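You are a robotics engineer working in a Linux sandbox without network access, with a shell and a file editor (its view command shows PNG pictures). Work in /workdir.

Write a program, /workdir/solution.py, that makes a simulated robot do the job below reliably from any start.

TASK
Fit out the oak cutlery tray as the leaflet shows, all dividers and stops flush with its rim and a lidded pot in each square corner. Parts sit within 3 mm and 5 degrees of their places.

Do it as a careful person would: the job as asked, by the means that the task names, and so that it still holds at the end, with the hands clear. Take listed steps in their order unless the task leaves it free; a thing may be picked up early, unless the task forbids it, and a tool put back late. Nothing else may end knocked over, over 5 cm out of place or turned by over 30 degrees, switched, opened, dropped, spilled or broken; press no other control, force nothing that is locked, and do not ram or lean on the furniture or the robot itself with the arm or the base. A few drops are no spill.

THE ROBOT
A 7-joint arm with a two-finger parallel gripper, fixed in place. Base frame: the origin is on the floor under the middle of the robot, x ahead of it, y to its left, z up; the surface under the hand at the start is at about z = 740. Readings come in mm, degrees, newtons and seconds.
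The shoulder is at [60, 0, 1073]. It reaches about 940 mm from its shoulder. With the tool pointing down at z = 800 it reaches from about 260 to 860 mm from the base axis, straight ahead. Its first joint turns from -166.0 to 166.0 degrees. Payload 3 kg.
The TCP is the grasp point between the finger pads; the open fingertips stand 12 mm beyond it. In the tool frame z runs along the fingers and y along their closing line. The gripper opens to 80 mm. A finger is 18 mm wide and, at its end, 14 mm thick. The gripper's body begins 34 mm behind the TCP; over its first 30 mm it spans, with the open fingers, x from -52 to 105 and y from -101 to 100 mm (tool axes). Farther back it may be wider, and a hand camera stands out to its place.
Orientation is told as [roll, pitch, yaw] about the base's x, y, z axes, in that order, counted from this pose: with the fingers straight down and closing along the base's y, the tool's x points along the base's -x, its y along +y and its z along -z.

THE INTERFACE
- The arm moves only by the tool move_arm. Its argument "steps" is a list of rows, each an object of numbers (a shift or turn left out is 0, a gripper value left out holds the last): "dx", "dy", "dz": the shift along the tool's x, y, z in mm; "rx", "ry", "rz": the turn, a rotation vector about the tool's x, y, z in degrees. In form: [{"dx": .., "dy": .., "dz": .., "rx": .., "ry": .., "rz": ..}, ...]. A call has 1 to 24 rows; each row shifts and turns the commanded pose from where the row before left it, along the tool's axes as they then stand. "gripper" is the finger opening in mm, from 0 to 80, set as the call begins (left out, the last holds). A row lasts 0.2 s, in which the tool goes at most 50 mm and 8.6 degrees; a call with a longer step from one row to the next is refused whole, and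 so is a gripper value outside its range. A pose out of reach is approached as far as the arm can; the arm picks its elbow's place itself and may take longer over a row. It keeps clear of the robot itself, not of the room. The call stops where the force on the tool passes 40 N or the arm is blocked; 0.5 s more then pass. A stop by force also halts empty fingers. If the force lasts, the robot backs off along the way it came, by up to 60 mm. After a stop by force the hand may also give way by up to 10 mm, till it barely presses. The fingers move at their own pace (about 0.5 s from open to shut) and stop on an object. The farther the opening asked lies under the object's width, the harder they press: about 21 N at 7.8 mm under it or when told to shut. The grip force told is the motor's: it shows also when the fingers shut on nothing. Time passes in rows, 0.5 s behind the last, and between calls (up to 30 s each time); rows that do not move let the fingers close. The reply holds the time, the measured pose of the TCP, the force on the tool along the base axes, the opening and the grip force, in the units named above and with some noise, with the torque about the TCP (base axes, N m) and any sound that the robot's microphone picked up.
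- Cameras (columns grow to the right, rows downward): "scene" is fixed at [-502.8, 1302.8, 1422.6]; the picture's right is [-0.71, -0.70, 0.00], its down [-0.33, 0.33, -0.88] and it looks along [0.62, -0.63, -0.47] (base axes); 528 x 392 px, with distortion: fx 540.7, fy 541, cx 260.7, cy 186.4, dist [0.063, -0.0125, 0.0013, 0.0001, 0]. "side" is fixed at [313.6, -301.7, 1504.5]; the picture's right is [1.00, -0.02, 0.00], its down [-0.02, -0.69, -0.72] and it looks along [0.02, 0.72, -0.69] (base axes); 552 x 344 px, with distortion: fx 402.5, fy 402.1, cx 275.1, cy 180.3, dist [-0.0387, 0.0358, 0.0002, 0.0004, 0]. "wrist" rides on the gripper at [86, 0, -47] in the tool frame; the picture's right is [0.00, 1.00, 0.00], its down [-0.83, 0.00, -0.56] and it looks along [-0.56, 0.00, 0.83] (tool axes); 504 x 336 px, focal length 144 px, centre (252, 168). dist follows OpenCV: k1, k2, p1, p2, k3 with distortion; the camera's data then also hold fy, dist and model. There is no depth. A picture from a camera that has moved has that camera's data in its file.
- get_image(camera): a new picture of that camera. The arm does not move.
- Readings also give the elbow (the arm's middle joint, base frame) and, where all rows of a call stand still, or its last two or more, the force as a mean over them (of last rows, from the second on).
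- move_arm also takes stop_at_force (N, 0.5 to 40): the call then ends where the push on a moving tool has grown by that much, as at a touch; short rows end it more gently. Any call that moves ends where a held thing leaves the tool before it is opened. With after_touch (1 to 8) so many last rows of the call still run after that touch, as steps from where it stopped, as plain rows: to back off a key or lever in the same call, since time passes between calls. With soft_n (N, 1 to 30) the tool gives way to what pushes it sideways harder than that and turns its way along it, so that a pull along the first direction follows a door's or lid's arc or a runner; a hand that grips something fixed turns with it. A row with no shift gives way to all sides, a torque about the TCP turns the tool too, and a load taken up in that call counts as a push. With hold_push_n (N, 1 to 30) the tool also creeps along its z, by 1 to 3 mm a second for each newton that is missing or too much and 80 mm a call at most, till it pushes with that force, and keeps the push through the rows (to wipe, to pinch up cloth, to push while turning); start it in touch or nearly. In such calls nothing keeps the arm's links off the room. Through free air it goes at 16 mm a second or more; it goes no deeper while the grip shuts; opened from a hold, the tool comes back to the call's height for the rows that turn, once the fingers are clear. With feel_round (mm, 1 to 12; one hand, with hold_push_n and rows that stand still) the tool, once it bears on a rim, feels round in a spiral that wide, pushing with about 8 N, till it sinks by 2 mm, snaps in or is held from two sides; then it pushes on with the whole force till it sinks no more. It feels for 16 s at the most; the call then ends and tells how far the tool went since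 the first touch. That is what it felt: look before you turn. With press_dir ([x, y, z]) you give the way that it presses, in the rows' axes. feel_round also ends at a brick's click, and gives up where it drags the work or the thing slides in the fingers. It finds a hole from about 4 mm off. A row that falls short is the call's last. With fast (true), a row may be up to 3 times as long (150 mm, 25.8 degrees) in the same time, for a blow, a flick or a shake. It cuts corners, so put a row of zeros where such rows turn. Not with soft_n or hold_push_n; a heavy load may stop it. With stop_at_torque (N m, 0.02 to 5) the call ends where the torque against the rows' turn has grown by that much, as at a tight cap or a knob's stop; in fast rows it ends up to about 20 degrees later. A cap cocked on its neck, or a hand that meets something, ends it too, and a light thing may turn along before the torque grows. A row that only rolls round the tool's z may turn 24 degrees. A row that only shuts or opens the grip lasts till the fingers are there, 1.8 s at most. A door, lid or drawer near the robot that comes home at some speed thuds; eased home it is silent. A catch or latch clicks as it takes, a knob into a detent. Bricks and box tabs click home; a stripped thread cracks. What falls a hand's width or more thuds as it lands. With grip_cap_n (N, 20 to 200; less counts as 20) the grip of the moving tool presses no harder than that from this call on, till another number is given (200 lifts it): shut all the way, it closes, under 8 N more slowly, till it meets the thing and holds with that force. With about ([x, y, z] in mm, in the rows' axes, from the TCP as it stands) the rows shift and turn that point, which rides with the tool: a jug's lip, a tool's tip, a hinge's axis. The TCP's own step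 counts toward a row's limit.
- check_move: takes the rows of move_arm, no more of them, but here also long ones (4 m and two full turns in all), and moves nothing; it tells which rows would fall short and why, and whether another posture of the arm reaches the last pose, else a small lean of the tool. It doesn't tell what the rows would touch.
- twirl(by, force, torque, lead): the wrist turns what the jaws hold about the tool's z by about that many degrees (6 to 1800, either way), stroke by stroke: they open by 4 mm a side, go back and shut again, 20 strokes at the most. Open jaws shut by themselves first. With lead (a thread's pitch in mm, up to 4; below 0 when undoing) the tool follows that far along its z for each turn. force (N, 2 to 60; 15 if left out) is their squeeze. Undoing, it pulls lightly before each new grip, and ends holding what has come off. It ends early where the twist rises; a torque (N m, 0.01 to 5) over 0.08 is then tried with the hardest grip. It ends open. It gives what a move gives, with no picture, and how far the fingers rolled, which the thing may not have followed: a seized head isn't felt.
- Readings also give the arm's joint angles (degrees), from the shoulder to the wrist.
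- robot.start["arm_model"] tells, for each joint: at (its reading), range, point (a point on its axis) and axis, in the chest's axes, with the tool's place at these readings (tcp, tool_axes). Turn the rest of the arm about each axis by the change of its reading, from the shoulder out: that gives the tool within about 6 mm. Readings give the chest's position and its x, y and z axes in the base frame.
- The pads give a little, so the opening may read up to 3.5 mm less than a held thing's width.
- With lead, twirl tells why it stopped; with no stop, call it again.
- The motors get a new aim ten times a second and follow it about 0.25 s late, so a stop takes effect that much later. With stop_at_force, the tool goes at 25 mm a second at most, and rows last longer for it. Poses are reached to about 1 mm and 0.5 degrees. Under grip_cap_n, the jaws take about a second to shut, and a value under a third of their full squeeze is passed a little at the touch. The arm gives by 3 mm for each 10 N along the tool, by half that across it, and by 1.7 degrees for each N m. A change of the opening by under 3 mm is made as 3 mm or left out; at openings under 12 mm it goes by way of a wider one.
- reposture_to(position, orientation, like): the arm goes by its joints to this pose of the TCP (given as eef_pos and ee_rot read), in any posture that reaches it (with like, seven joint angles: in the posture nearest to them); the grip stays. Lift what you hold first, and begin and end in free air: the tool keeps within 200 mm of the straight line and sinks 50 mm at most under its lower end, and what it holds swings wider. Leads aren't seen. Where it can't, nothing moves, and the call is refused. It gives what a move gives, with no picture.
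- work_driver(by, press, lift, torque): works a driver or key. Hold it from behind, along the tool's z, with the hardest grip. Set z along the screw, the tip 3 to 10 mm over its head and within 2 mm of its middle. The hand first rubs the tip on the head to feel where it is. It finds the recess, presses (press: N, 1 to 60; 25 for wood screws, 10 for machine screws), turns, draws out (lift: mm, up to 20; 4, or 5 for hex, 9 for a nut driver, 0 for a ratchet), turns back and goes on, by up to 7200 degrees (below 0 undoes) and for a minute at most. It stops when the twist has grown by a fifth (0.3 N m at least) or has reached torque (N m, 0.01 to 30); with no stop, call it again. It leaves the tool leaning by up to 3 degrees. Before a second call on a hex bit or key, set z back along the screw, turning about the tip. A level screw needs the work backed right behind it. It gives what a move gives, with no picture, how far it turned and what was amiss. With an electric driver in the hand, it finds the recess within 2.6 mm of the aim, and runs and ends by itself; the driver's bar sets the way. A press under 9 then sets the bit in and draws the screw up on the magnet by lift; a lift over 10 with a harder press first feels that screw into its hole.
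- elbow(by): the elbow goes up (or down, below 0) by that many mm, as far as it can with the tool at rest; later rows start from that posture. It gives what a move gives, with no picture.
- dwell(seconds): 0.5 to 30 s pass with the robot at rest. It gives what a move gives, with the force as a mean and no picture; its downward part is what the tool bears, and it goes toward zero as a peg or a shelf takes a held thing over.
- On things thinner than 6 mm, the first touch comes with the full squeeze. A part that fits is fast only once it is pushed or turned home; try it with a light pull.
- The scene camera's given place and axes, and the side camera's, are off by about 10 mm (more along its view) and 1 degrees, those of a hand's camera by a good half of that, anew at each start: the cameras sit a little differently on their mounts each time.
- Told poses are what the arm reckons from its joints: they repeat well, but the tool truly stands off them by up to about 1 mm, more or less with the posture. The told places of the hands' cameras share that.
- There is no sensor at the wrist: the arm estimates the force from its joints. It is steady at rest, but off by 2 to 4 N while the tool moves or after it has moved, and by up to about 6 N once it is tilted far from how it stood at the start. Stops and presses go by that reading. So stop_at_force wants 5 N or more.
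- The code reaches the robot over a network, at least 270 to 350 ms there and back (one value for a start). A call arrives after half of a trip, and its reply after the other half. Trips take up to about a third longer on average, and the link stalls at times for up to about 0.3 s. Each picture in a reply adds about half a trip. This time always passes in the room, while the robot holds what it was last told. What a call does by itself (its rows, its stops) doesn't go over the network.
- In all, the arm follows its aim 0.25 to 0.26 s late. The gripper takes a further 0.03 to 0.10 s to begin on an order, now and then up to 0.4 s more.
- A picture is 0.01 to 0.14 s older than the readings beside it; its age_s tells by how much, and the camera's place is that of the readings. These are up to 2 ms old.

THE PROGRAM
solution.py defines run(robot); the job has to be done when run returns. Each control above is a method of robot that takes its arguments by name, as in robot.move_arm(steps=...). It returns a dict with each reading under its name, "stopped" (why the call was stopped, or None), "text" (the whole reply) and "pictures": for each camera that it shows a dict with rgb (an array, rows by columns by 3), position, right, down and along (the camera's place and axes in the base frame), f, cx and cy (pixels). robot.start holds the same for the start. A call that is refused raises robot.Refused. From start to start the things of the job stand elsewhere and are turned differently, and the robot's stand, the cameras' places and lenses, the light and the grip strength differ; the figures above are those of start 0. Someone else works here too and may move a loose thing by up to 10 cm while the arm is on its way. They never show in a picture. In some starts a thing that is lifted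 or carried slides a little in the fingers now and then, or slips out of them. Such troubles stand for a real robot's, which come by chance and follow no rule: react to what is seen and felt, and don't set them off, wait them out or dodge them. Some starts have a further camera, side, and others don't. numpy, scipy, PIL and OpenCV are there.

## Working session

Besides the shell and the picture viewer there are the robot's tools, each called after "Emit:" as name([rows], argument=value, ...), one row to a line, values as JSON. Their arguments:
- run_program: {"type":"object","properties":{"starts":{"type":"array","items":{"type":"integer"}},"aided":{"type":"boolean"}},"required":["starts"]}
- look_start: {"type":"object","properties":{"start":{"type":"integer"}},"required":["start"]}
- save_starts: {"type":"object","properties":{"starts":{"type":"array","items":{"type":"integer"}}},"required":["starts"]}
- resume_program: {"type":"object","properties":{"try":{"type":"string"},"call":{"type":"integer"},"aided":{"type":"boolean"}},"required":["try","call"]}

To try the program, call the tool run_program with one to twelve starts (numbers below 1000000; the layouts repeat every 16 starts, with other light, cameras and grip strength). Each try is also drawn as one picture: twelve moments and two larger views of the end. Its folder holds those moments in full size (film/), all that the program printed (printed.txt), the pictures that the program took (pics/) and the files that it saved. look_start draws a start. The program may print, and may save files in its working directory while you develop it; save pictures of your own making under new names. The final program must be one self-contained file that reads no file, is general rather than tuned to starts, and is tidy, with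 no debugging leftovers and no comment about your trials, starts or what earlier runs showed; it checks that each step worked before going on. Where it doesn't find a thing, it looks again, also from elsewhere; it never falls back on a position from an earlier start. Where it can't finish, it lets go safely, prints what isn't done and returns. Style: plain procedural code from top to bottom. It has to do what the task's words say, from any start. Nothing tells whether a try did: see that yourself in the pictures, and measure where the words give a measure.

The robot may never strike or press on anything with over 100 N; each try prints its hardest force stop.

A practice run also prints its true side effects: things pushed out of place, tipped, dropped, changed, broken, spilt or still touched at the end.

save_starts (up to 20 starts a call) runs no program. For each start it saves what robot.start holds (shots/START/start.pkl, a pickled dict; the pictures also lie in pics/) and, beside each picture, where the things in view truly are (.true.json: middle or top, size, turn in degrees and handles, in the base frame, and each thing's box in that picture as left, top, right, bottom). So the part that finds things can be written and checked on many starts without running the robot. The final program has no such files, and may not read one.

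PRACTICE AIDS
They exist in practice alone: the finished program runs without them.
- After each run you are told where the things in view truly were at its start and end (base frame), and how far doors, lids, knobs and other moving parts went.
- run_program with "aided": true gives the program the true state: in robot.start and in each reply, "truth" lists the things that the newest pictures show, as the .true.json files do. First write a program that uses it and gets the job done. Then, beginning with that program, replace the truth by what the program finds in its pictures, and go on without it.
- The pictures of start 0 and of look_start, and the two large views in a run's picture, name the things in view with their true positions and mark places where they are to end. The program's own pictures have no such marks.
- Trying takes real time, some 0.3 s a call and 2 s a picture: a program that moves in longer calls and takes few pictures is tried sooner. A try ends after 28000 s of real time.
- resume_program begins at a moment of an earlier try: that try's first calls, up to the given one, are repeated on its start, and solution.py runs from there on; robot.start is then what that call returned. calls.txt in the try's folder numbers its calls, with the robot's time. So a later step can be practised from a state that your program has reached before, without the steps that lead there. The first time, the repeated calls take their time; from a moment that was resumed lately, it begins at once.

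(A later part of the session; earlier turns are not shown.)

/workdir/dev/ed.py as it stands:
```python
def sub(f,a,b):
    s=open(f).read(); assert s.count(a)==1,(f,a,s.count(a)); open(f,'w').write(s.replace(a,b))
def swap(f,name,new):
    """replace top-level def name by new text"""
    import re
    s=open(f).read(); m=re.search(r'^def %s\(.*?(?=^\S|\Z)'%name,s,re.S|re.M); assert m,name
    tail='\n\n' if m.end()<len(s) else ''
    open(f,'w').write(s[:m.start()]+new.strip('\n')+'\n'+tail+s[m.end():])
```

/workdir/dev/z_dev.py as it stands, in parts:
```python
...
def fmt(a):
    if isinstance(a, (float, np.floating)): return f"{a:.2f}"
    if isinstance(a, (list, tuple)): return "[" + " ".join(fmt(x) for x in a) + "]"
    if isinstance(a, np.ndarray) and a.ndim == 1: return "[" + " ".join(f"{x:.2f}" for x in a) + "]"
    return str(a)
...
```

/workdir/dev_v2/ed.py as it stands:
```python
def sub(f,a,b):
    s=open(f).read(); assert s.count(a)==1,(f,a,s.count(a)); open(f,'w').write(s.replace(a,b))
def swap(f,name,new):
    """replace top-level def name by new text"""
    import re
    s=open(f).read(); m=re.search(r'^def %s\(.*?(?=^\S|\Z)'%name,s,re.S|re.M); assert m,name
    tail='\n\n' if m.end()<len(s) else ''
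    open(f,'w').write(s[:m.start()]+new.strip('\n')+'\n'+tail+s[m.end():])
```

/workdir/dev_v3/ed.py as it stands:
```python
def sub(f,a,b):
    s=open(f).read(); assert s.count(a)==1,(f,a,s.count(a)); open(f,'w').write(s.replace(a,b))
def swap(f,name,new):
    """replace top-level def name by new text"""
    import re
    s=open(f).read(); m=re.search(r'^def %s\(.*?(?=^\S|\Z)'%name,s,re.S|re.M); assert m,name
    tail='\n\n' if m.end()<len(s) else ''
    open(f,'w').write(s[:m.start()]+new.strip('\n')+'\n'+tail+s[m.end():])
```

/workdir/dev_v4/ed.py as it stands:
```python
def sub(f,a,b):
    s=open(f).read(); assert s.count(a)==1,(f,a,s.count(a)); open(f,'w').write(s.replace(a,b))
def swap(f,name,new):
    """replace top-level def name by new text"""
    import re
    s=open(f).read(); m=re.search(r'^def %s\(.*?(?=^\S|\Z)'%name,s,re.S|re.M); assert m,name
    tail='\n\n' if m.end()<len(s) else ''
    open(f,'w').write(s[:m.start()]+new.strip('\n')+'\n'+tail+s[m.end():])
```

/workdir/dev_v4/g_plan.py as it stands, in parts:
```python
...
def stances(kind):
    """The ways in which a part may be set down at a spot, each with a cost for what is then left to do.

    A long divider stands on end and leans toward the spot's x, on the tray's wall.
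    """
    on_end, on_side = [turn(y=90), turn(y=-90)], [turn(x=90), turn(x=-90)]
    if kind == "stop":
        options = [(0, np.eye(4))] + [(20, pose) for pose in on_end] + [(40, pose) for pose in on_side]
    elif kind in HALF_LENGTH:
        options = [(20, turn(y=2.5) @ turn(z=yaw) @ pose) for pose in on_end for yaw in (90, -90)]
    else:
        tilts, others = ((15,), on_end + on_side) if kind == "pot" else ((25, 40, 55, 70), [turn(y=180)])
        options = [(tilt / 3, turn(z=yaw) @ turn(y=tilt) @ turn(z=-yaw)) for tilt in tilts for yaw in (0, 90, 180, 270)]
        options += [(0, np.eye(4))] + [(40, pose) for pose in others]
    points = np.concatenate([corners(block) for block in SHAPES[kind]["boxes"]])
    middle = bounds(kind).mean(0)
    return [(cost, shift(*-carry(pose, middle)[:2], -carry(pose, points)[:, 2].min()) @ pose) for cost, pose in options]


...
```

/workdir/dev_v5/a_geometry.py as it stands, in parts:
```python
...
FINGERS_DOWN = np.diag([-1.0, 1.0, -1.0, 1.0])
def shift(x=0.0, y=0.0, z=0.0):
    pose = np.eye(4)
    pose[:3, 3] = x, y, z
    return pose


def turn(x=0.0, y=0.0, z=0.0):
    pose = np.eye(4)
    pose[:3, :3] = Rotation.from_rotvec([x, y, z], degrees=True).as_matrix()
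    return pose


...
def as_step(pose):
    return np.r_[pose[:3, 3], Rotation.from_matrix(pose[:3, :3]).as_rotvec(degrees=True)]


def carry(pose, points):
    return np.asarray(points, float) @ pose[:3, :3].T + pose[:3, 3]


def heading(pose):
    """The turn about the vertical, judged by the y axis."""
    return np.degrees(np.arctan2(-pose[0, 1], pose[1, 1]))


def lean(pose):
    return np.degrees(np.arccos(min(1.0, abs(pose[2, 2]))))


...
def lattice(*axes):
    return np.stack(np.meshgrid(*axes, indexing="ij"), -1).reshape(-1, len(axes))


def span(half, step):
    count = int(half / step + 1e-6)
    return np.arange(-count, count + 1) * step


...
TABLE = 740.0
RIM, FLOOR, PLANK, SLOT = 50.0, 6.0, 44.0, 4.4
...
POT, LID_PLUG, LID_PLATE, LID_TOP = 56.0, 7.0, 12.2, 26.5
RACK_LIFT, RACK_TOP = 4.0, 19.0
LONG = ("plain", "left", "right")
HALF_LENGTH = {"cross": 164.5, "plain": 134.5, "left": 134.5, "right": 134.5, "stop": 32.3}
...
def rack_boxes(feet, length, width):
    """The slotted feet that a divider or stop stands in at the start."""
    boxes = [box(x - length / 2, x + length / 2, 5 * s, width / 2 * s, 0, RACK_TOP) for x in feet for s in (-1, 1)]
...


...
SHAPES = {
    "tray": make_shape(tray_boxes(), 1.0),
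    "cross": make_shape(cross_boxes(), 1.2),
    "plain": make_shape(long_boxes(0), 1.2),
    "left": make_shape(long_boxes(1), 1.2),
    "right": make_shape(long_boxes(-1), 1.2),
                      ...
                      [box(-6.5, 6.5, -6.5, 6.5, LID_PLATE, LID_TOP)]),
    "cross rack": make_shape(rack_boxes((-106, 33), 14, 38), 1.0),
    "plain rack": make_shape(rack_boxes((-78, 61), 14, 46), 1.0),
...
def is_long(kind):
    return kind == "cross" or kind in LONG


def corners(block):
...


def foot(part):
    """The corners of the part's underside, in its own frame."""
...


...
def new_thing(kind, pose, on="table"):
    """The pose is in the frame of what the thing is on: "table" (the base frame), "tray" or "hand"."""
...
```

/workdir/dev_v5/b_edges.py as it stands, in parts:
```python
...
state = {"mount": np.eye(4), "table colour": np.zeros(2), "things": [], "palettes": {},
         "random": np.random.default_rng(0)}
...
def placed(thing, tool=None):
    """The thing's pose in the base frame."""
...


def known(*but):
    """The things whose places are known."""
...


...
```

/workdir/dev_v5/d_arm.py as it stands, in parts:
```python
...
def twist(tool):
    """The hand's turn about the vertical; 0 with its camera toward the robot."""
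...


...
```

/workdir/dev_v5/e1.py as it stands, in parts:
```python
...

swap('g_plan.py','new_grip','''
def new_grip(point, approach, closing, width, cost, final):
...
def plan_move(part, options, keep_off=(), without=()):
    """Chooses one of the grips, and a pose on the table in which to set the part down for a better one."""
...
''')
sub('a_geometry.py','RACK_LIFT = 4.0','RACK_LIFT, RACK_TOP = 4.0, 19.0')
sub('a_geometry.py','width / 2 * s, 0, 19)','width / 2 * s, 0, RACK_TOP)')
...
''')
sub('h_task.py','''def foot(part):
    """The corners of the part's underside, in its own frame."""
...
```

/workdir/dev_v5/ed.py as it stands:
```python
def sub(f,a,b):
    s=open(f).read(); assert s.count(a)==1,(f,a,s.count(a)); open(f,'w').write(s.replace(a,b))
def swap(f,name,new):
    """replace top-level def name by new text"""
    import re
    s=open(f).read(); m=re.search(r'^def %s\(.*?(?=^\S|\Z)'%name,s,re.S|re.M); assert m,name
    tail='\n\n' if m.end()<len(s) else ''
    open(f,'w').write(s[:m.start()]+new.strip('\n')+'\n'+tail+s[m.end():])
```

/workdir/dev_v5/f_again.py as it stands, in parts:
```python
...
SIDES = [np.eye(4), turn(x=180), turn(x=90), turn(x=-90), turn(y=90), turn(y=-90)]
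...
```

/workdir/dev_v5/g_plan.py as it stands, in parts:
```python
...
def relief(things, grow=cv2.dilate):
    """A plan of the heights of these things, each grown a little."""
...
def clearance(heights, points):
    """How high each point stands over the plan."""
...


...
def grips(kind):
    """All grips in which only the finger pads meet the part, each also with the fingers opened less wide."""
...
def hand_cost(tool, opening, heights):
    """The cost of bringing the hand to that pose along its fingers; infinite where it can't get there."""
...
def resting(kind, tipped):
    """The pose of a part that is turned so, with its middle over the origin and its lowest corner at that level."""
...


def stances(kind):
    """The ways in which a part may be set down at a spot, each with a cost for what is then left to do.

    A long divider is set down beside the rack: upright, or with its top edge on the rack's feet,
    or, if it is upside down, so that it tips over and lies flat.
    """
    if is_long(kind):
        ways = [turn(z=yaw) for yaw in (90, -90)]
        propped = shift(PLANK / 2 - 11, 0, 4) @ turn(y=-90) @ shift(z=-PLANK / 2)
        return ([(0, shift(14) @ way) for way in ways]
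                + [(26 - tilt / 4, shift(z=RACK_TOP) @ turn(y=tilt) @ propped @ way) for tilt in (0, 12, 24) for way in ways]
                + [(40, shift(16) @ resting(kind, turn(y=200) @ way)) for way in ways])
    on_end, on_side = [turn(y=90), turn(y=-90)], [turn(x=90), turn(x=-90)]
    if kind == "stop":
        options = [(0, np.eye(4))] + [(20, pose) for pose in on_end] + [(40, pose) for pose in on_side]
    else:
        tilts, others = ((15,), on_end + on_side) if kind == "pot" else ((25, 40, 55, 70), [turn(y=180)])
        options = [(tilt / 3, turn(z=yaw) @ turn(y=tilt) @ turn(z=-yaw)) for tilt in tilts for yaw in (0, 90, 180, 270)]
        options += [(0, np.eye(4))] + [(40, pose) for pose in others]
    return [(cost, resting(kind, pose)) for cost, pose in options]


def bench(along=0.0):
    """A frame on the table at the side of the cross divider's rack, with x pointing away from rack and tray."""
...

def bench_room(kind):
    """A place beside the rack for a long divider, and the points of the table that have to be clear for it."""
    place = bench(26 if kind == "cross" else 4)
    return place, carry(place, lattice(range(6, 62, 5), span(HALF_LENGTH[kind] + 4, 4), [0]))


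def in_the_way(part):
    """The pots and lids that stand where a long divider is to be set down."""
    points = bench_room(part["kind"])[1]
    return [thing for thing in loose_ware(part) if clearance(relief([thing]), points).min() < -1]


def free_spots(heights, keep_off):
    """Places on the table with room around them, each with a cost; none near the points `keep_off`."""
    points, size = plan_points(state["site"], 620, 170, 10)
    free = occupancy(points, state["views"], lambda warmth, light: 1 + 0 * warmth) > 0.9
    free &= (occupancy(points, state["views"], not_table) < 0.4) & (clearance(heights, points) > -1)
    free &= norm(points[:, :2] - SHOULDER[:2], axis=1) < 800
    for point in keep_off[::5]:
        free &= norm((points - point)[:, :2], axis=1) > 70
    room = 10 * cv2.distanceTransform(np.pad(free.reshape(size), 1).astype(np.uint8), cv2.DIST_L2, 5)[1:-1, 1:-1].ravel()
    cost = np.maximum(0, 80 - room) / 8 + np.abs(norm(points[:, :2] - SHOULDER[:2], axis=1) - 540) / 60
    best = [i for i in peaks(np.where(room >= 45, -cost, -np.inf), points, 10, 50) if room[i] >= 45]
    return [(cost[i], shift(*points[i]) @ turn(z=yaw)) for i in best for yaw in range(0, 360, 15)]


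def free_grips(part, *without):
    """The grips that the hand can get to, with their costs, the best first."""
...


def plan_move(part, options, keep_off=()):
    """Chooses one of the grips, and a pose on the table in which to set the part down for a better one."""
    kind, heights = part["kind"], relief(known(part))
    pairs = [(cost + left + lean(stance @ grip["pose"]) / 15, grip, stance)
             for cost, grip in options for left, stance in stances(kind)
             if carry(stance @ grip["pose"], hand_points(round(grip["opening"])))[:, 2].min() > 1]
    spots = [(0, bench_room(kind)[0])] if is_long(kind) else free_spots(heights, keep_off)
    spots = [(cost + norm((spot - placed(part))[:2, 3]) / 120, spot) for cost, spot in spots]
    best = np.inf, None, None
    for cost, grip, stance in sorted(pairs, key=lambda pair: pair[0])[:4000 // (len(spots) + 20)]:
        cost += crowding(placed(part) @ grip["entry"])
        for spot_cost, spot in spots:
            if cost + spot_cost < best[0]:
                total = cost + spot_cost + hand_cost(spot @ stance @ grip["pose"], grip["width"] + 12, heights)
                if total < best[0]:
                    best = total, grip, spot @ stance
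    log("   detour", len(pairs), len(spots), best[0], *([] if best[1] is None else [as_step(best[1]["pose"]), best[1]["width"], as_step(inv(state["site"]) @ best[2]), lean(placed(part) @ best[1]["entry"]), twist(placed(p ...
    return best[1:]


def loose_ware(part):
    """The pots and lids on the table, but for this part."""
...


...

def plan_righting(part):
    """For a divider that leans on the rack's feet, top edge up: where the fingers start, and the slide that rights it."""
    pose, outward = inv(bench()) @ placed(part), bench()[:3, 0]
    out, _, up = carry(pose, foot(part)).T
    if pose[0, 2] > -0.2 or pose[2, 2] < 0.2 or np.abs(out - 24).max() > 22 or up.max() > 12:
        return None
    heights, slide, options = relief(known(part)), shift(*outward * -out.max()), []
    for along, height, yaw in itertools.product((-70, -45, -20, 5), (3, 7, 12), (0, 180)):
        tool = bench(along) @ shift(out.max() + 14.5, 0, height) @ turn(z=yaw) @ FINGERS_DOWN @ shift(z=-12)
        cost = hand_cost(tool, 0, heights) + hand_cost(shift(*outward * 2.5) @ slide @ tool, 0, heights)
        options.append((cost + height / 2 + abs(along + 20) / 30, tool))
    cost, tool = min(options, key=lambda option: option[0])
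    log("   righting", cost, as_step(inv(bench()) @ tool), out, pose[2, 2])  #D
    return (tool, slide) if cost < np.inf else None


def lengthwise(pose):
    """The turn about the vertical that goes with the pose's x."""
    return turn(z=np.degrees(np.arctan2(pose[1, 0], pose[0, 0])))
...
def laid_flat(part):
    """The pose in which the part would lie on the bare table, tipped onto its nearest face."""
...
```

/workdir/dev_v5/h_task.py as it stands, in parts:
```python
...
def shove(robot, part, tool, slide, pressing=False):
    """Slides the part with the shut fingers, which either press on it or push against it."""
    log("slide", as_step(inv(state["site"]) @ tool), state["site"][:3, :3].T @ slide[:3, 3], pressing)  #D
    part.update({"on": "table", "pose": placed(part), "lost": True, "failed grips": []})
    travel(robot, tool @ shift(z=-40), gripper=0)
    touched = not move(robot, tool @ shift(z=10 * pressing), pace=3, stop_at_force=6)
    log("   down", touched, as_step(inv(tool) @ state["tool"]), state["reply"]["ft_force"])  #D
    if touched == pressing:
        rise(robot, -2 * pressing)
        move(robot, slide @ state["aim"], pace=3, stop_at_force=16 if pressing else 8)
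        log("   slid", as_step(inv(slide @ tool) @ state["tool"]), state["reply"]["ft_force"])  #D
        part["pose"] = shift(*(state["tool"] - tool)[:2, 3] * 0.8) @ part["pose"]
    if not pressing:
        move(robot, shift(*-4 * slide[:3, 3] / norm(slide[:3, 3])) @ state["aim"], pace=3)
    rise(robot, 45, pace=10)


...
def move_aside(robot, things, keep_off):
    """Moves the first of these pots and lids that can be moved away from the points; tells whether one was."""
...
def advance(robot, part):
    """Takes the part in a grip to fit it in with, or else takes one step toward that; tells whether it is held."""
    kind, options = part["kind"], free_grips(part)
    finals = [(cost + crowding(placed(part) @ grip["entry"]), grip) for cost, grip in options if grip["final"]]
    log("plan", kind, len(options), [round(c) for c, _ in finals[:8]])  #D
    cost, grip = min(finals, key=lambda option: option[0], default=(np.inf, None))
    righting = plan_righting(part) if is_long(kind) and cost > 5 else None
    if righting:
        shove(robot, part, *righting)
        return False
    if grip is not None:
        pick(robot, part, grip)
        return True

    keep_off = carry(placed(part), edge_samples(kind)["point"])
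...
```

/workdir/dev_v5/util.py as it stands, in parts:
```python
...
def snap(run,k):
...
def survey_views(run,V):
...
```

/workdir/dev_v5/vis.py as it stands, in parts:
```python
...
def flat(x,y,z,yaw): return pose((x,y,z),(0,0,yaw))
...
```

```bash
cd /workdir/dev; cat > e5.py <<'E'
from ed import *
sub('a_geometry.py','RACK_LIFT, RACK_TOP = 4.0, 19.0','RACK_LIFT, RACK_TOP, CROSS_FEET = 4.0, 19.0, (-106, 33)')
sub('a_geometry.py','rack_boxes((-106, 33), 14, 38)','rack_boxes(CROSS_FEET, 14, 38)')
swap('g_plan.py','stances','''
def stances(kind):
    """The ways in which a part may be set down at a spot, each with a cost for what is then left to do.

    A divider or stop is set down beside the rack: upright, or with its top edge on the rack's feet,
    or else so that it tips over and lies flat.
    """
    if kind in HALF_LENGTH:
        ways = [turn(z=yaw) for yaw in (90, -90)]
        ways += [way @ shift(z=PLANK) @ turn(x=180) for way in ways if kind == "stop"]
        propped = shift(PLANK / 2 - 11, 0, 4) @ turn(y=-90) @ shift(z=-PLANK / 2)
        wrong_way = turn(y=90 if kind == "stop" else 180)
        return ([(0, shift(14) @ way) for way in ways]
                + [(26 - tilt / 4, shift(z=RACK_TOP) @ turn(y=tilt) @ propped @ way) for tilt in (0, 12, 24) for way in ways]
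                + [(40, shift(16) @ resting(kind, turn(y=20) @ way @ wrong_way)) for way in ways])
    tilts, others = ((15,), SIDES[2:]) if kind == "pot" else ((25, 40, 55, 70), [turn(y=180)])
    options = [(tilt / 3, turn(z=yaw) @ turn(y=tilt) @ turn(z=-yaw)) for tilt in tilts for yaw in (0, 90, 180, 270)]
    options += [(0, np.eye(4))] + [(40, pose) for pose in others]
    return [(cost, resting(kind, pose)) for cost, pose in options]
''')
swap('g_plan.py','bench_room','''
def bench_room(part):
    """A place beside the rack for a divider or stop, the points that have to be clear for it, and what stands on them."""
    places = []
    for along in {"cross": (26,), "stop": CROSS_FEET[::-1]}.get(part["kind"], (4,)):
        points = carry(bench(along), lattice(range(6, 66, 5), span(max(56, HALF_LENGTH[part["kind"]] + 4), 4), [0]))
        in_the_way = [thing for thing in loose_ware(part) if clearance(relief([thing]), points).min() < -1]
        places.append((bench(along), points, in_the_way))
    return min(places, key=lambda place: len(place[2]))
''')
s=open('g_plan.py').read(); a=s.index('def in_the_way'); b=s.index('def free_spots'); open('g_plan.py','w').write(s[:a]+s[b:])
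sub('g_plan.py','[(0, bench_room(kind)[0])] if is_long(kind) else','[(0, bench_room(part)[0])] if kind in HALF_LENGTH else')
swap('g_plan.py','plan_righting','''
def plan_righting(part):
    """For a plank that leans on the rack's feet, top edge up: where the fingers start, and the slide that rights it."""
    pose, outward = inv(bench()) @ placed(part), bench()[:3, 0]
    out, _, up = carry(pose, foot(part)).T
    if pose[0, 2] > -0.2 or pose[2, 2] < 0.2 or np.abs(out - 24).max() > 22 or up.max() > 12:
        return None
    middle = (inv(bench()) @ bench(1))[1, 3] * pose[1, 3]
    places = (-20, 5, -45, -70) if is_long(part["kind"]) else [x for x in CROSS_FEET if abs(x - middle) < 20]
    heights, slide, options = relief(known(part)), shift(*outward * -out.max()), [(np.inf, None)]
    for (rank, along), height, yaw in itertools.product(enumerate(places), (3, 7, 12), (0, 180)):
        tool = bench(along) @ shift(out.max() + 14.5, 0, height) @ turn(z=yaw) @ FINGERS_DOWN @ shift(z=-12)
        cost = hand_cost(tool, 0, heights) + hand_cost(shift(*outward * 3.5) @ slide @ tool, 0, heights)
        options.append((cost + height / 2 + rank, tool))
    cost, tool = min(options, key=lambda option: option[0])
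    log("   righting", cost, out, pose[2, 2])  #D
    return (tool, slide) if cost < np.inf else None
''')
sub('h_task.py','plan_righting(part) if is_long(kind) and cost > 5','plan_righting(part) if kind in HALF_LENGTH and cost > 5')
sub('h_task.py','''    if is_long(kind):
        keep_off = np.r_[keep_off, bench_room(kind)[1]]
        if move_aside(robot, in_the_way(part), keep_off):
''','''    if kind in HALF_LENGTH:
        _, room, in_the_way = bench_room(part)
        keep_off = np.r_[keep_off, room]
        if move_aside(robot, in_the_way, keep_off):
''')
sub('h_task.py','stop_at_force=16 if pressing else 8','stop_at_force=16 if pressing else 11')
E
python3 e5.py; cat > dry.py <<'E'
exec(open('util.py').read())
import time
LOG=[]
def log(*a): pass
def fall(part):
    """where a released part ends"""
    kind=part['kind']
    if kind in HALF_LENGTH:
        B=bench_room(part)[0]; b=inv(B)@part['pose']; way=turn(z=90)
        if abs(b[0,2])>0.8 and abs(b[2,0])<0.3: return B@shift(z=19)@turn(y=35)@shift(11,0,4)@turn(y=-90)@shift(z=-22)@way,'propped'
        if abs(b[2,2])>0.99: return B@shift(14)@way,'upright'
        if abs(b[2,0])>0.8: return B@shift(50)@resting(kind,turn(y=90)@way@turn(y=90)),'flat'
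        return B@shift(40)@resting(kind,turn(y=270)@way),'flat'
    z=part['pose'][2,2]; P=part['pose']
    if kind=='lid' and z>0.2: return shift(*P[:2,3],TABLE)@turn(z=heading(P)),f'tilt{np.degrees(np.arccos(min(z,1))):.0f}'
    return laid_flat(part),f'z{z:.2f}'
def pick(robot,part,grip): LOG.append(f"pick {part['kind']} w{grip['width']:.0f} lean{lean(placed(part)@grip['entry']):.0f} skew{as_step(inv(grip['pose'])@grip['entry'])[3]:.0f}"+(' FINAL' if grip['final'] else '')); part['grip']=grip
def set_down(robot,part,rest):
    part['pose']=rest; l=lean(rest@part['grip']['pose']); part['pose'],w=fall(part); LOG.append(f'set {w} lean{l:.0f}')
def shove(robot,part,tool,slide,pressing=False):
    if part['kind'] in HALF_LENGTH and plan_righting(part):
        b=inv(bench())@part['pose']; part['pose']=bench()@shift(4,b[1,3])@turn(z=90); LOG.append('right')
    else: part['pose']=slide@(laid_flat(part) if pressing else part['pose']); LOG.append(f'slide {norm(slide[:3,3]):.0f} {pressing}')
def dry(part):
    LOG.clear(); t0=time.time(); ok=False
    for it in range(10):
        try:
            if advance(None,part): ok=True; break
        except Setback as e: LOG.append(str(e)); break
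    print('OK ' if ok else 'BAD',f'{time.time()-t0:.0f}s','; '.join(LOG),flush=True)
if __name__=='__main__':
  rng=np.random.default_rng(int(sys.argv[1]))
  for a in sys.argv[2].split(','):
    run,k=a.split(':'); state['palettes']={}; state['things']=[]; grips.cache_clear()
    lost,views,V=snap(run,int(k)); state['views']=survey_views(run,V)
    base=[t for t in state['things'] if t is not lost]
    for kind,name in [x.split('/') for x in sys.argv[3:]]:
        tip={'up':np.eye(4),'flat':turn(x=90),'end':turn(y=90),'down':turn(x=180)}[name]
        state['things']=copy.deepcopy(base); state['tray']=state['things'][0]
        same=[t for t in state['things'] if t['kind']==kind and t['on']=='table']
        part=same[0] if same else new_thing(kind,np.eye(4))
        if not same: state['things'].append(part)
        H=relief(known(part))
        while True:
            part['pose']=state['site']@shift(rng.uniform(-150,520),rng.uniform(-120,120))@turn(z=rng.uniform(0,360))@resting(kind,tip)
            if clearance(H,carry(part['pose'],SHAPES[kind]['point'])).min()<-0.1: part['pose']=shift(z=6)@part['pose']
            c=clearance(H,carry(part['pose'],SHAPES[kind]['point'])).min()
            if abs(c)<0.2: break
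        print(run,kind,name,as_step(inv(state['site'])@part['pose'])[:3].round(),end=' '); dry(part)
E
export OMP_NUM_THREADS=1; (python3 dry.py 1 020_start20:0,020_start34:0 stop/flat stop/flat stop/end pot/flat pot/flat pot/down lid/down lid/down > o1.txt 2>&1 &  python3 dry.py 2 021_start45:0,021_start47:0 stop/flat stop/flat stop/end pot/flat pot/flat pot/down lid/down lid/down > o2.txt 2>&1; wait); cat o1.txt o2.txt | cut -c1-330
```

```text
Still running in the background as job /tmp/bash_jobs.1000/6233e4fb8fba (pid 7429).
```

```bash
cd /workdir/dev; cat o1.txt o2.txt | cut -c1-330; ps aux | grep dry.py | head -3
```

```text
020_start20 stop flat [475. -65.   4.] OK  2s pick stop w44 lean0 skew0; set propped lean12; right; pick stop w8 lean0 skew0 FINAL
020_start20 stop flat [50. 62. 10.] OK  2s pick stop w44 lean0 skew0; set propped lean12; right; pick stop w8 lean0 skew0 FINAL
020_start20 stop end [-14. -35.  38.] OK  5s pick stop w8 lean0 skew0; set flat lean20; slide 70 True; pick stop w44 lean0 skew0; set propped lean12; right; pick stop w8 lean0 skew0 FINAL
020_start20 pot flat [41. 24. 34.] OK  1s pick pot w56 lean15 skew0; set z0.97 lean60; pick pot w56 lean0 skew0 FINAL
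020_start20 pot flat [ 41. -54.  34.] OK  1s pick pot w56 lean15 skew0; set z0.97 lean60; pick pot w56 lean0 skew0 FINAL
020_start20 pot down [370.  27.  56.] OK  2s pick pot w56 lean30 skew0; set z0.00 lean60; pick pot w56 lean0 skew0; set z0.00 lean0; pick pot w56 lean30 skew0; set z0.97 lean45; pick pot w56 lean0 skew0 FINAL
021_start45 stop flat [273.  28.   4.] OK  2s pick stop w44 lean0 skew0; set propped lean12; right; pick stop w8 lean0 skew0 FINAL
021_start45 stop flat [294. 103.   4.] OK  2s pick stop w65 lean0 skew0; set propped lean24; right; pick stop w8 lean0 skew0 FINAL
021_start45 stop end [189. 116.  32.] OK  4s pick stop w44 lean0 skew0; set flat lean20; pick stop w44 lean0 skew0; set propped lean12; right; pick stop w8 lean0 skew0 FINAL
021_start45 pot flat [403.  11.  28.] OK  1s pick pot w56 lean30 skew0; set z0.97 lean45; pick pot w56 lean0 skew0 FINAL
021_start45 pot flat [432. -10.  28.] OK  1s pick pot w56 lean45 skew0; set z1.00 lean45; pick pot w56 lean0 skew0 FINAL
021_start45 pot down [363. -22.  56.] OK  2s pick pot w56 lean45 skew0; set z0.00 lean45; pick pot w56 lean30 skew0; set z0.97 lean45; pick pot w56 lean0 skew0 FINAL
agent     7455  0.0  0.0   4320  2648 ?        S    21:01   0:00 grep dry.py
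```

```bash
kill -- -$(cat /tmp/bash_jobs.1000/6233e4fb8fba/pid); cd /workdir/dev; python3 - <<'E'
from ed import *
s=open('dry.py').read().replace("SHAPES[kind]['point']))","np.r_[SHAPES[kind]['point'],corners(SHAPES[kind]['boxes'][-1])]))"); open('dry.py','w').write(s)
E
export OMP_NUM_THREADS=1; (timeout 400 python3 dry.py 1 020_start20:0,020_start34:0 lid/down lid/down lid/flat lid/up pot/down stop/flat plain/flat plain/down > o1.txt 2>&1 & timeout 400 python3 dry.py 2 021_start45:0,021_start47:0 lid/down lid/down lid/flat lid/up pot/flat stop/flat stop/end > o2.txt 2>&1; wait); cat o1.txt o2.txt | cut -c1-330
```

```text
020_start20 lid down [486. -45.  26.] BAD 5s pick lid w56 lean0 skew0; set z-1.00 lean0; pick lid w56 lean0 skew0; set z-1.00 lean0; pick lid w56 lean0 skew0; set z-1.00 lean0; pick lid w56 lean0 skew0; set z-1.00 lean0; pick lid w56 lean0 skew0; set z-1.00 lean0; pick lid w56 lean0 skew0; set z-1.00 lean0; pick lid w56 lean0 sk
020_start20 lid down [405. -22.  26.] BAD 5s pick lid w56 lean0 skew0; set z-1.00 lean0; pick lid w56 lean0 skew0; set z-1.00 lean0; pick lid w56 lean0 skew0; set z-1.00 lean0; pick lid w56 lean0 skew0; set z-1.00 lean0; pick lid w56 lean0 skew0; set z-1.00 lean0; pick lid w56 lean0 skew0; set z-1.00 lean0; pick lid w56 lean0 sk
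020_start20 lid flat [58. 65. 34.] OK  1s pick lid w56 lean0 skew0; set tilt40 lean50; pick lid w13 lean0 skew0 FINAL
020_start20 lid up [-14. -57.   6.] OK  0s pick lid w13 lean0 skew0 FINAL
020_start20 pot down [38. -4. 62.] OK  2s pick pot w56 lean45 skew0; set z0.00 lean45; pick pot w56 lean0 skew0; set z0.00 lean0; pick pot w56 lean30 skew0; set z0.97 lean45; pick pot w56 lean0 skew0 FINAL
020_start20 stop flat [ 40. -60.  10.] BAD 14s slide 20 True; slide 20 True; slide 20 True; slide 20 True; slide 20 True; slide 20 True; slide 20 True; slide 20 True; slide 20 True; slide 20 True
020_start20 plain flat [-64.  16.  10.] OK  6s pick pot w56 lean0 skew0 FINAL; set z1.00 lean0; pick pot w56 lean30 skew0; set z1.00 lean30; pick plain w44 lean0 skew0; set propped lean12; right; pick plain w8 lean0 skew0 FINAL
020_start20 plain down [ -5. -20.  50.] OK  7s pick pot w56 lean0 skew0 FINAL; set z1.00 lean0; pick pot w56 lean30 skew0; set z1.00 lean30; pick plain w8 lean0 skew0; set flat lean20; pick plain w44 lean0 skew0; set propped lean12; right; pick plain w8 lean0 skew0 FINAL
020_start34 lid down [443. -44.  26.] BAD 5s pick lid w56 lean0 skew0; set z-1.00 lean0; pick lid w56 lean0 skew0; set z-1.00 lean0; pick lid w56 lean0 skew0; set z-1.00 lean0; pick lid w56 lean0 skew0; set z-1.00 lean0; pick lid w56 lean0 skew0; set z-1.00 lean0; pick lid w56 lean0 skew0; set z-1.00 lean0; pick lid w56 lean0 sk
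020_start34 lid down [495.  61.  26.] BAD 6s pick lid w56 lean0 skew0; set z-1.00 lean0; pick lid w56 lean0 skew0; set z-1.00 lean0; pick lid w56 lean0 skew0; set z-1.00 lean0; pick lid w56 lean0 skew0; set z-1.00 lean0; pick lid w56 lean0 skew0; set z-1.00 lean0; pick lid w56 lean0 skew0; set z-1.00 lean0; pick lid w56 lean0 sk
020_start34 lid flat [-73. -34.  34.] OK  1s pick lid w13 lean45 skew-0; set tilt25 lean20; pick lid w13 lean0 skew0 FINAL
020_start34 lid up [436. -19.   0.] OK  0s pick lid w13 lean0 skew0 FINAL
020_start34 pot down [471.  29.  56.] OK  1s pick pot w56 lean30 skew0; set z0.00 lean60; pick pot w56 lean30 skew0; set z0.97 lean45; pick pot w56 lean0 skew0 FINAL
020_start34 stop flat [-86.  10.  10.] OK  2s pick pot w56 lean0 skew0 FINAL; set z1.00 lean0; pick stop w44 lean0 skew0; set propped lean12; right; pick stop w8 lean0 skew0 FINAL
020_start34 plain flat [496.  17.   4.] OK  7s pick plain w44 lean0 skew0; set propped lean0; pick pot w56 lean0 skew0 FINAL; set z1.00 lean0; right; pick plain w8 lean0 skew0 FINAL
020_start34 plain down [-18. -62.  50.] OK  7s pick pot w56 lean0 skew0 FINAL; set z1.00 lean0; pick lid w13 lean0 skew0 FINAL; set tilt0 lean0; pick plain w8 lean0 skew0; set flat lean20; pick plain w44 lean0 skew0; set propped lean12; right; pick plain w8 lean0 skew0 FINAL
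021_start45 lid down [290.  15.  26.] BAD 7s pick lid w56 lean0 skew0; set z-1.00 lean0; pick lid w56 lean0 skew0; set z-1.00 lean0; pick lid w56 lean0 skew0; set z-1.00 lean0; pick lid w56 lean0 skew0; set z-1.00 lean0; pick lid w56 lean0 skew0; set z-1.00 lean0; pick lid w56 lean0 skew0; set z-1.00 lean0; pick lid w56 lean0 sk
021_start45 lid down [274. 112.  26.] BAD 6s pick lid w56 lean0 skew0; set z-1.00 lean0; pick lid w56 lean0 skew0; set z-1.00 lean0; pick lid w56 lean0 skew0; set z-1.00 lean0; pick lid w56 lean0 skew0; set z-1.00 lean0; pick lid w56 lean0 skew0; set z-1.00 lean0; pick lid w56 lean0 skew0; set z-1.00 lean0; pick lid w56 lean0 sk
021_start45 lid flat [205.  96.  28.] OK  1s pick lid w56 lean0 skew0; set tilt40 lean50; pick lid w13 lean0 skew0 FINAL
021_start45 lid up [419.  35.   0.] OK  0s pick lid w13 lean0 skew0 FINAL
021_start45 pot flat [432. -10.  28.] OK  1s pick pot w56 lean45 skew0; set z1.00 lean45; pick pot w56 lean0 skew0 FINAL
021_start45 stop flat [342. -15.   4.] OK  5s pick pot w56 lean0 skew0 FINAL; set z1.00 lean0; pick stop w44 lean0 skew0; set propped lean12; right; pick stop w8 lean0 skew0 FINAL
021_start45 stop end [245.   9.  32.] OK  2s pick stop w44 lean15 skew0; set flat lean5; pick stop w44 lean0 skew0; set propped lean12; right; pick stop w8 lean0 skew0 FINAL
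021_start47 lid down [353.  18.  26.] BAD 7s pick lid w56 lean0 skew0; set z-1.00 lean0; pick lid w56 lean0 skew0; set z-1.00 lean0; pick lid w56 lean0 skew0; set z-1.00 lean0; pick lid w56 lean0 skew0; set z-1.00 lean0; pick lid w56 lean0 skew0; set z-1.00 lean0; pick lid w56 lean0 skew0; set z-1.00 lean0; pick lid w56 lean0 sk
021_start47 lid down [312.  13.  26.] BAD 7s pick lid w56 lean0 skew0; set z-1.00 lean0; pick lid w56 lean0 skew0; set z-1.00 lean0; pick lid w56 lean0 skew0; set z-1.00 lean0; pick lid w56 lean0 skew0; set z-1.00 lean0; pick lid w56 lean0 skew0; set z-1.00 lean0; pick lid w56 lean0 skew0; set z-1.00 lean0; pick lid w56 lean0 sk
021_start47 lid flat [400. -81.  28.] OK  1s pick lid w56 lean15 skew0; set tilt40 lean35; pick lid w13 lean0 skew0 FINAL
021_start47 lid up [-117.  -26.    6.] OK  0s pick lid w13 lean0 skew0 FINAL
021_start47 pot flat [-36. -23.  34.] OK  1s pick pot w56 lean60 skew0; set z1.00 lean30; pick pot w56 lean0 skew0 FINAL
021_start47 stop flat [273. -33.   4.] OK  3s slide 30 True; pick stop w65 lean0 skew0; set propped lean24; right; pick stop w8 lean0 skew0 FINAL
021_start47 stop end [-15.   9.  38.] OK  2s pick stop w44 lean15 skew0; set flat lean5; pick stop w44 lean0 skew0; set propped lean12; right; pick stop w8 lean0 skew0 FINAL
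```

```bash
cd /workdir/dev; cat > t8.py <<'E'
__name__='x'
exec(open('dry.py').read())
def log(*a): print(*[fmt(x) for x in a])
lost,views,V=snap('020_start20',0); state['views']=survey_views('020_start20',V)
state['things']=[t for t in state['things'] if t is not lost]
part=[t for t in state['things'] if t['kind']=='stop'][0]
for yaw in (0,30,60):
  part['pose']=state['site']@shift(40,-60,6)@turn(z=yaw)@resting('stop',turn(x=90))
  print([(t['kind'],carry(inv(state['site']),t['pose'][:3,3]).round()) for t in loose_ware(part)], [t['kind'] for t in bench_room(part)[2]], as_step(inv(state['site'])@bench_room(part)[0]))
  o=free_grips(part); print(len(o),[(round(c),g['width'],round(twist(part['pose']@g['pose']))) for c,g in o[:8]]); plan_move(part,o)
E
OMP_NUM_THREADS=1 python3 t8.py | cut -c1-300
```

```text
[('pot', array([329.,  61.,   0.])), ('pot', array([304., 163.,   0.])), ('lid', array([464.,  24.,   0.])), ('lid', array([404., -73.,   1.]))] [] [243.85 -89.17   0.     0.     0.     0.02]
16 [(10, np.float64(64.6), -2), (10, np.float64(44.0), 88), (11, np.float64(44.0), -92), (11, np.float64(64.6), 178), (11, np.float64(44.0), 86), (11, np.float64(44.0), 90), (12, np.float64(44.0), -90), (12, np.float64(44.0), -94)]
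   detour 72 1 36.33 [0.00 9.50 22.00 90.00 -0.00 -0.00] 44.00 [276.96 -89.16 16.05 60.37 -60.35 -74.53] 0.00 88.27 12.00 19.16
[('pot', array([329.,  61.,   0.])), ('pot', array([304., 163.,   0.])), ('lid', array([464.,  24.,   0.])), ('lid', array([404., -73.,   1.]))] [] [243.85 -89.17   0.     0.     0.     0.02]
12 [(9, np.float64(64.6), 28), (10, np.float64(44.0), 118), (10, np.float64(44.0), -62), (12, np.float64(44.0), -60), (12, np.float64(44.0), 120), (12, np.float64(64.6), 28), (13, np.float64(44.0), 118), (13, np.float64(44.0), -62)]
   detour 52 1 36.71 [0.00 9.50 22.00 90.00 -0.00 -0.00] 44.00 [276.96 -89.16 16.05 60.37 -60.35 -74.53] 0.00 118.27 12.00 19.16
[('pot', array([329.,  61.,   0.])), ('pot', array([304., 163.,   0.])), ('lid', array([464.,  24.,   0.])), ('lid', array([404., -73.,   1.]))] [] [243.85 -89.17   0.     0.     0.     0.02]
14 [(10, np.float64(64.6), 58), (10, np.float64(44.0), -32), (11, np.float64(44.0), 148), (11, np.float64(44.0), -31), (11, np.float64(44.0), -33), (12, np.float64(44.0), 147), (12, np.float64(44.0), 149), (13, np.float64(64.6), 58)]
   detour 60 1 36.50 [-0.00 9.50 22.00 -0.00 127.28 -127.28] 44.00 [233.92 -89.17 25.20 78.02 78.04 63.20] 0.00 -31.73 12.00 19.16
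```

```bash
cd /workdir/dev; ls; wc -l [a-h]_*.py z_dev.py; cat a_geometry.py
```

```text
a.png
a_geometry.py
b.png
b0.png
b1.png
b2.png
b_edges.py
ba0.py
ba1.py
bench.py
build.py
c_find.py
cache.py
cal.pkl
calls.py
cases
cases.py
d_arm.py
dry.py
e1.py
e2.py
e3.py
e4.py
e5.py
e_survey.py
ed.py
f_again.py
g_plan.py
h_task.py
head.py
head2.py
ik.py
m10.pkl
m_scene0.png
m_scene1.png
m_side0.png
m_side1.png
m_wrist0.png
m_wrist1.png
o1.txt
o2.txt
p0.npy
show.py
show_run.sh
stuck
t.py
t2.py
t3.py
t4.py
t5.py
t6.py
t7.py
t8.py
tab.py
tr.py
util.py
vis.py
z_dev.py
zoom.py
  202 a_geometry.py
  170 b_edges.py
  235 c_find.py
  197 d_arm.py
   91 e_survey.py
  258 f_again.py
  316 g_plan.py
  348 h_task.py
   55 z_dev.py
 1872 total
"""Fits out the cutlery tray: dividers, lane stops, pots and lids, in the leaflet's order.

Every part is a model of boxes whose edges are matched to the hand camera's pictures.
Lengths are in mm, angles in degrees, poses are 4 x 4 matrices.
"""
import functools
import itertools

import cv2
import numpy as np
from numpy.linalg import inv, norm
from scipy.optimize import least_squares
from scipy.spatial.transform import Rotation

# ---------------------------------------------------------------- geometry

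FINGERS_DOWN = np.diag([-1.0, 1.0, -1.0, 1.0])


def shift(x=0.0, y=0.0, z=0.0):
    pose = np.eye(4)
    pose[:3, 3] = x, y, z
    return pose


def turn(x=0.0, y=0.0, z=0.0):
    pose = np.eye(4)
    pose[:3, :3] = Rotation.from_rotvec([x, y, z], degrees=True).as_matrix()
    return pose


def as_pose(step):
    return shift(*step[:3]) @ turn(*step[3:])


def as_step(pose):
    return np.r_[pose[:3, 3], Rotation.from_matrix(pose[:3, :3]).as_rotvec(degrees=True)]


def carry(pose, points):
    return np.asarray(points, float) @ pose[:3, :3].T + pose[:3, 3]


def heading(pose):
    """The turn about the vertical, judged by the y axis."""
    return np.degrees(np.arctan2(-pose[0, 1], pose[1, 1]))


def lean(pose):
    return np.degrees(np.arccos(min(1.0, abs(pose[2, 2]))))


def wrap(angle, period=360.0):
    return (angle + period / 2) % period - period / 2


def lattice(*axes):
    return np.stack(np.meshgrid(*axes, indexing="ij"), -1).reshape(-1, len(axes))


def span(half, step):
    count = int(half / step + 1e-6)
    return np.arange(-count, count + 1) * step


# ---------------------------------------------------------------- the kit
# A part's origin is the middle of its underside; a plank's x runs along it.
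# The tray's x runs along its long side, and its square corners lie toward +y.

TABLE = 740.0
RIM, FLOOR, PLANK, SLOT = 50.0, 6.0, 44.0, 4.4
LANES = (-98.4, -32.8, 32.8, 98.4)
CROSS_Y, STOP_Y = 68.4, -35.0
POT, LID_PLUG, LID_PLATE, LID_TOP = 56.0, 7.0, 12.2, 26.5
RACK_LIFT, RACK_TOP, CROSS_FEET = 4.0, 19.0, (-106, 33)
LONG = ("plain", "left", "right")
HALF_LENGTH = {"cross": 164.5, "plain": 134.5, "left": 134.5, "right": 134.5, "stop": 32.3}


def box(x0, x1, y0, y1, z0, z1):
    return [[min(x0, x1), min(y0, y1), z0], [max(x0, x1), max(y0, y1), z1]]


def between_slots(half, slots):
    ends = [-half] + [s + side * SLOT for s in sorted(slots) for side in (-1, 1)] + [half]
    return list(zip(ends[::2], ends[1::2]))


def tray_boxes():
    boxes = [box(-165, 165, -135, 135, 0, FLOOR)]
    for s in (-1, 1):
        boxes += [box(-171, 171, 135 * s, 141 * s, 0, RIM), box(165 * s, 171 * s, -135, 135, 0, RIM)]
        boxes += [box(a, b, 130 * s, 135 * s, FLOOR, RIM) for a, b in between_slots(165, LANES)]
        boxes += [box(160 * s, 165 * s, a, b, FLOOR, RIM) for a, b in between_slots(130, (STOP_Y, CROSS_Y))]
    return boxes


def cross_boxes():
    half = HALF_LENGTH["cross"]
    return [box(-half, half, -4, 4, 0, 22)] + [box(a, b, -4, 4, 22, PLANK) for a, b in between_slots(half, LANES)]


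def long_boxes(groove_side):
    half, boxes = HALF_LENGTH["plain"], []
    for a, b in between_slots(half, (STOP_Y, CROSS_Y) if groove_side else (CROSS_Y,)):
        boxes.append(box(a, b, -4, 4, 0, PLANK))
    boxes.append(box(CROSS_Y - SLOT, CROSS_Y + SLOT, -4, 4, 22, PLANK))
    if groove_side:
        boxes.append(box(STOP_Y - SLOT, STOP_Y + SLOT, -4 * groove_side, groove_side, 0, PLANK))
    return boxes


def pot_boxes():
    walls = [box(-28, 28, 23 * s, 28 * s, 0, POT) for s in (-1, 1)]
    walls += [box(23 * s, 28 * s, -23, 23, 0, POT) for s in (-1, 1)]
    return walls + [box(-23, 23, -23, 23, 0, 5)]


def rack_boxes(feet, length, width):
    """The slotted feet that a divider or stop stands in at the start."""
    boxes = [box(x - length / 2, x + length / 2, 5 * s, width / 2 * s, 0, RACK_TOP) for x in feet for s in (-1, 1)]
    return boxes + [box(x - length / 2, x + length / 2, -5, 5, 0, RACK_LIFT) for x in feet]


def within(boxes, points):
    points = points[:, None]
    return ((points > boxes[:, 0]) & (points < boxes[:, 1])).all(2).any(1)


def make_shape(boxes, bevel, plain_boxes=()):
    """Samples the convex edges of a union of boxes. plain_boxes only hide things."""
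    boxes, axes, rows = np.array(boxes, float), np.eye(3), []
    for corners, k, i, j in itertools.product(boxes, range(3), (0, 1), (0, 1)):
        a, b = (k + 1) % 3, (k + 2) % 3
        out_a, out_b = axes[a] * (2 * i - 1), axes[b] * (2 * j - 1)
        along = np.arange(corners[0, k] + 0.5, corners[1, k])
        points = along[:, None] * axes[k] + corners[i, a] * axes[a] + corners[j, b] * axes[b]
        convex = np.ones(len(points), bool)
        for p, q in ((1, 1), (1, -1), (-1, 1)):
            convex &= ~within(boxes, points + 0.1 * (p * out_a + q * out_b))
        for run in np.split(np.arange(len(points)), np.flatnonzero(np.diff(convex)) + 1):
            if convex[run[0]]:
                to_end = np.minimum(run - run[0], run[-1] - run) + 0.5
                rest = np.tile(np.r_[axes[k], out_a, out_b, len(rows)], (len(run), 1))
                rows.append(np.c_[points[run], to_end, rest])
    table = np.concatenate(rows)
    return {"boxes": np.array([*boxes, *plain_boxes], float), "bevel": bevel, "point": table[:, :3],
            "to_end": table[:, 3], "along": table[:, 4:7], "face_a": table[:, 7:10],
            "face_b": table[:, 10:13], "edge": table[:, 13].astype(int)}


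SHAPES = {
    "tray": make_shape(tray_boxes(), 1.0),
    "cross": make_shape(cross_boxes(), 1.2),
    "plain": make_shape(long_boxes(0), 1.2),
    "left": make_shape(long_boxes(1), 1.2),
    "right": make_shape(long_boxes(-1), 1.2),
    "stop": make_shape([box(-HALF_LENGTH["stop"], HALF_LENGTH["stop"], -4, 4, 0, PLANK)], 1.2),
    "pot": make_shape(pot_boxes(), 1.5),
    "lid": make_shape([box(-28, 28, -28, 28, LID_PLUG, LID_PLATE), box(-22.5, 22.5, -22.5, 22.5, 0, LID_PLUG)], 1.4,
                      [box(-6.5, 6.5, -6.5, 6.5, LID_PLATE, LID_TOP)]),
    "cross rack": make_shape(rack_boxes(CROSS_FEET, 14, 38), 1.0),
    "plain rack": make_shape(rack_boxes((-78, 61), 14, 46), 1.0),
    "stop rack": make_shape(rack_boxes((0,), 26, 28), 1.0),
}


def bounds(kind):
    boxes = SHAPES[kind]["boxes"]
    return np.array([boxes[:, 0].min(0), boxes[:, 1].max(0)])


def extent(kind):
    return bounds(kind)[1] - bounds(kind)[0]


def is_long(kind):
    return kind == "cross" or kind in LONG


def corners(block):
    return lattice(*np.array(block).T)


def foot(part):
    """The corners of the part's underside, in its own frame."""
    return corners(bounds(part["kind"]))[::2]


def hand_boxes(opening):
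    """The gripper's body and the fingers, in the tool frame."""
    boxes, w = [box(-52, 26, -101, 101, -64, -33)], opening / 2
    for s in (-1, 1):
        boxes += [box(-9, 9, s * w, s * (w + 14), -10, 12), box(-11, 11, s * (w + 4), s * (w + 21), -20, -8),
                  box(-12, 12, s * (w + 7), s * (w + 29), -34, -18)]
    return np.array(boxes, float)


def new_thing(kind, pose, on="table"):
    """The pose is in the frame of what the thing is on: "table" (the base frame), "tray" or "hand"."""
    return {"kind": kind, "pose": pose, "on": on, "lost": False, "failed grips": []}
```

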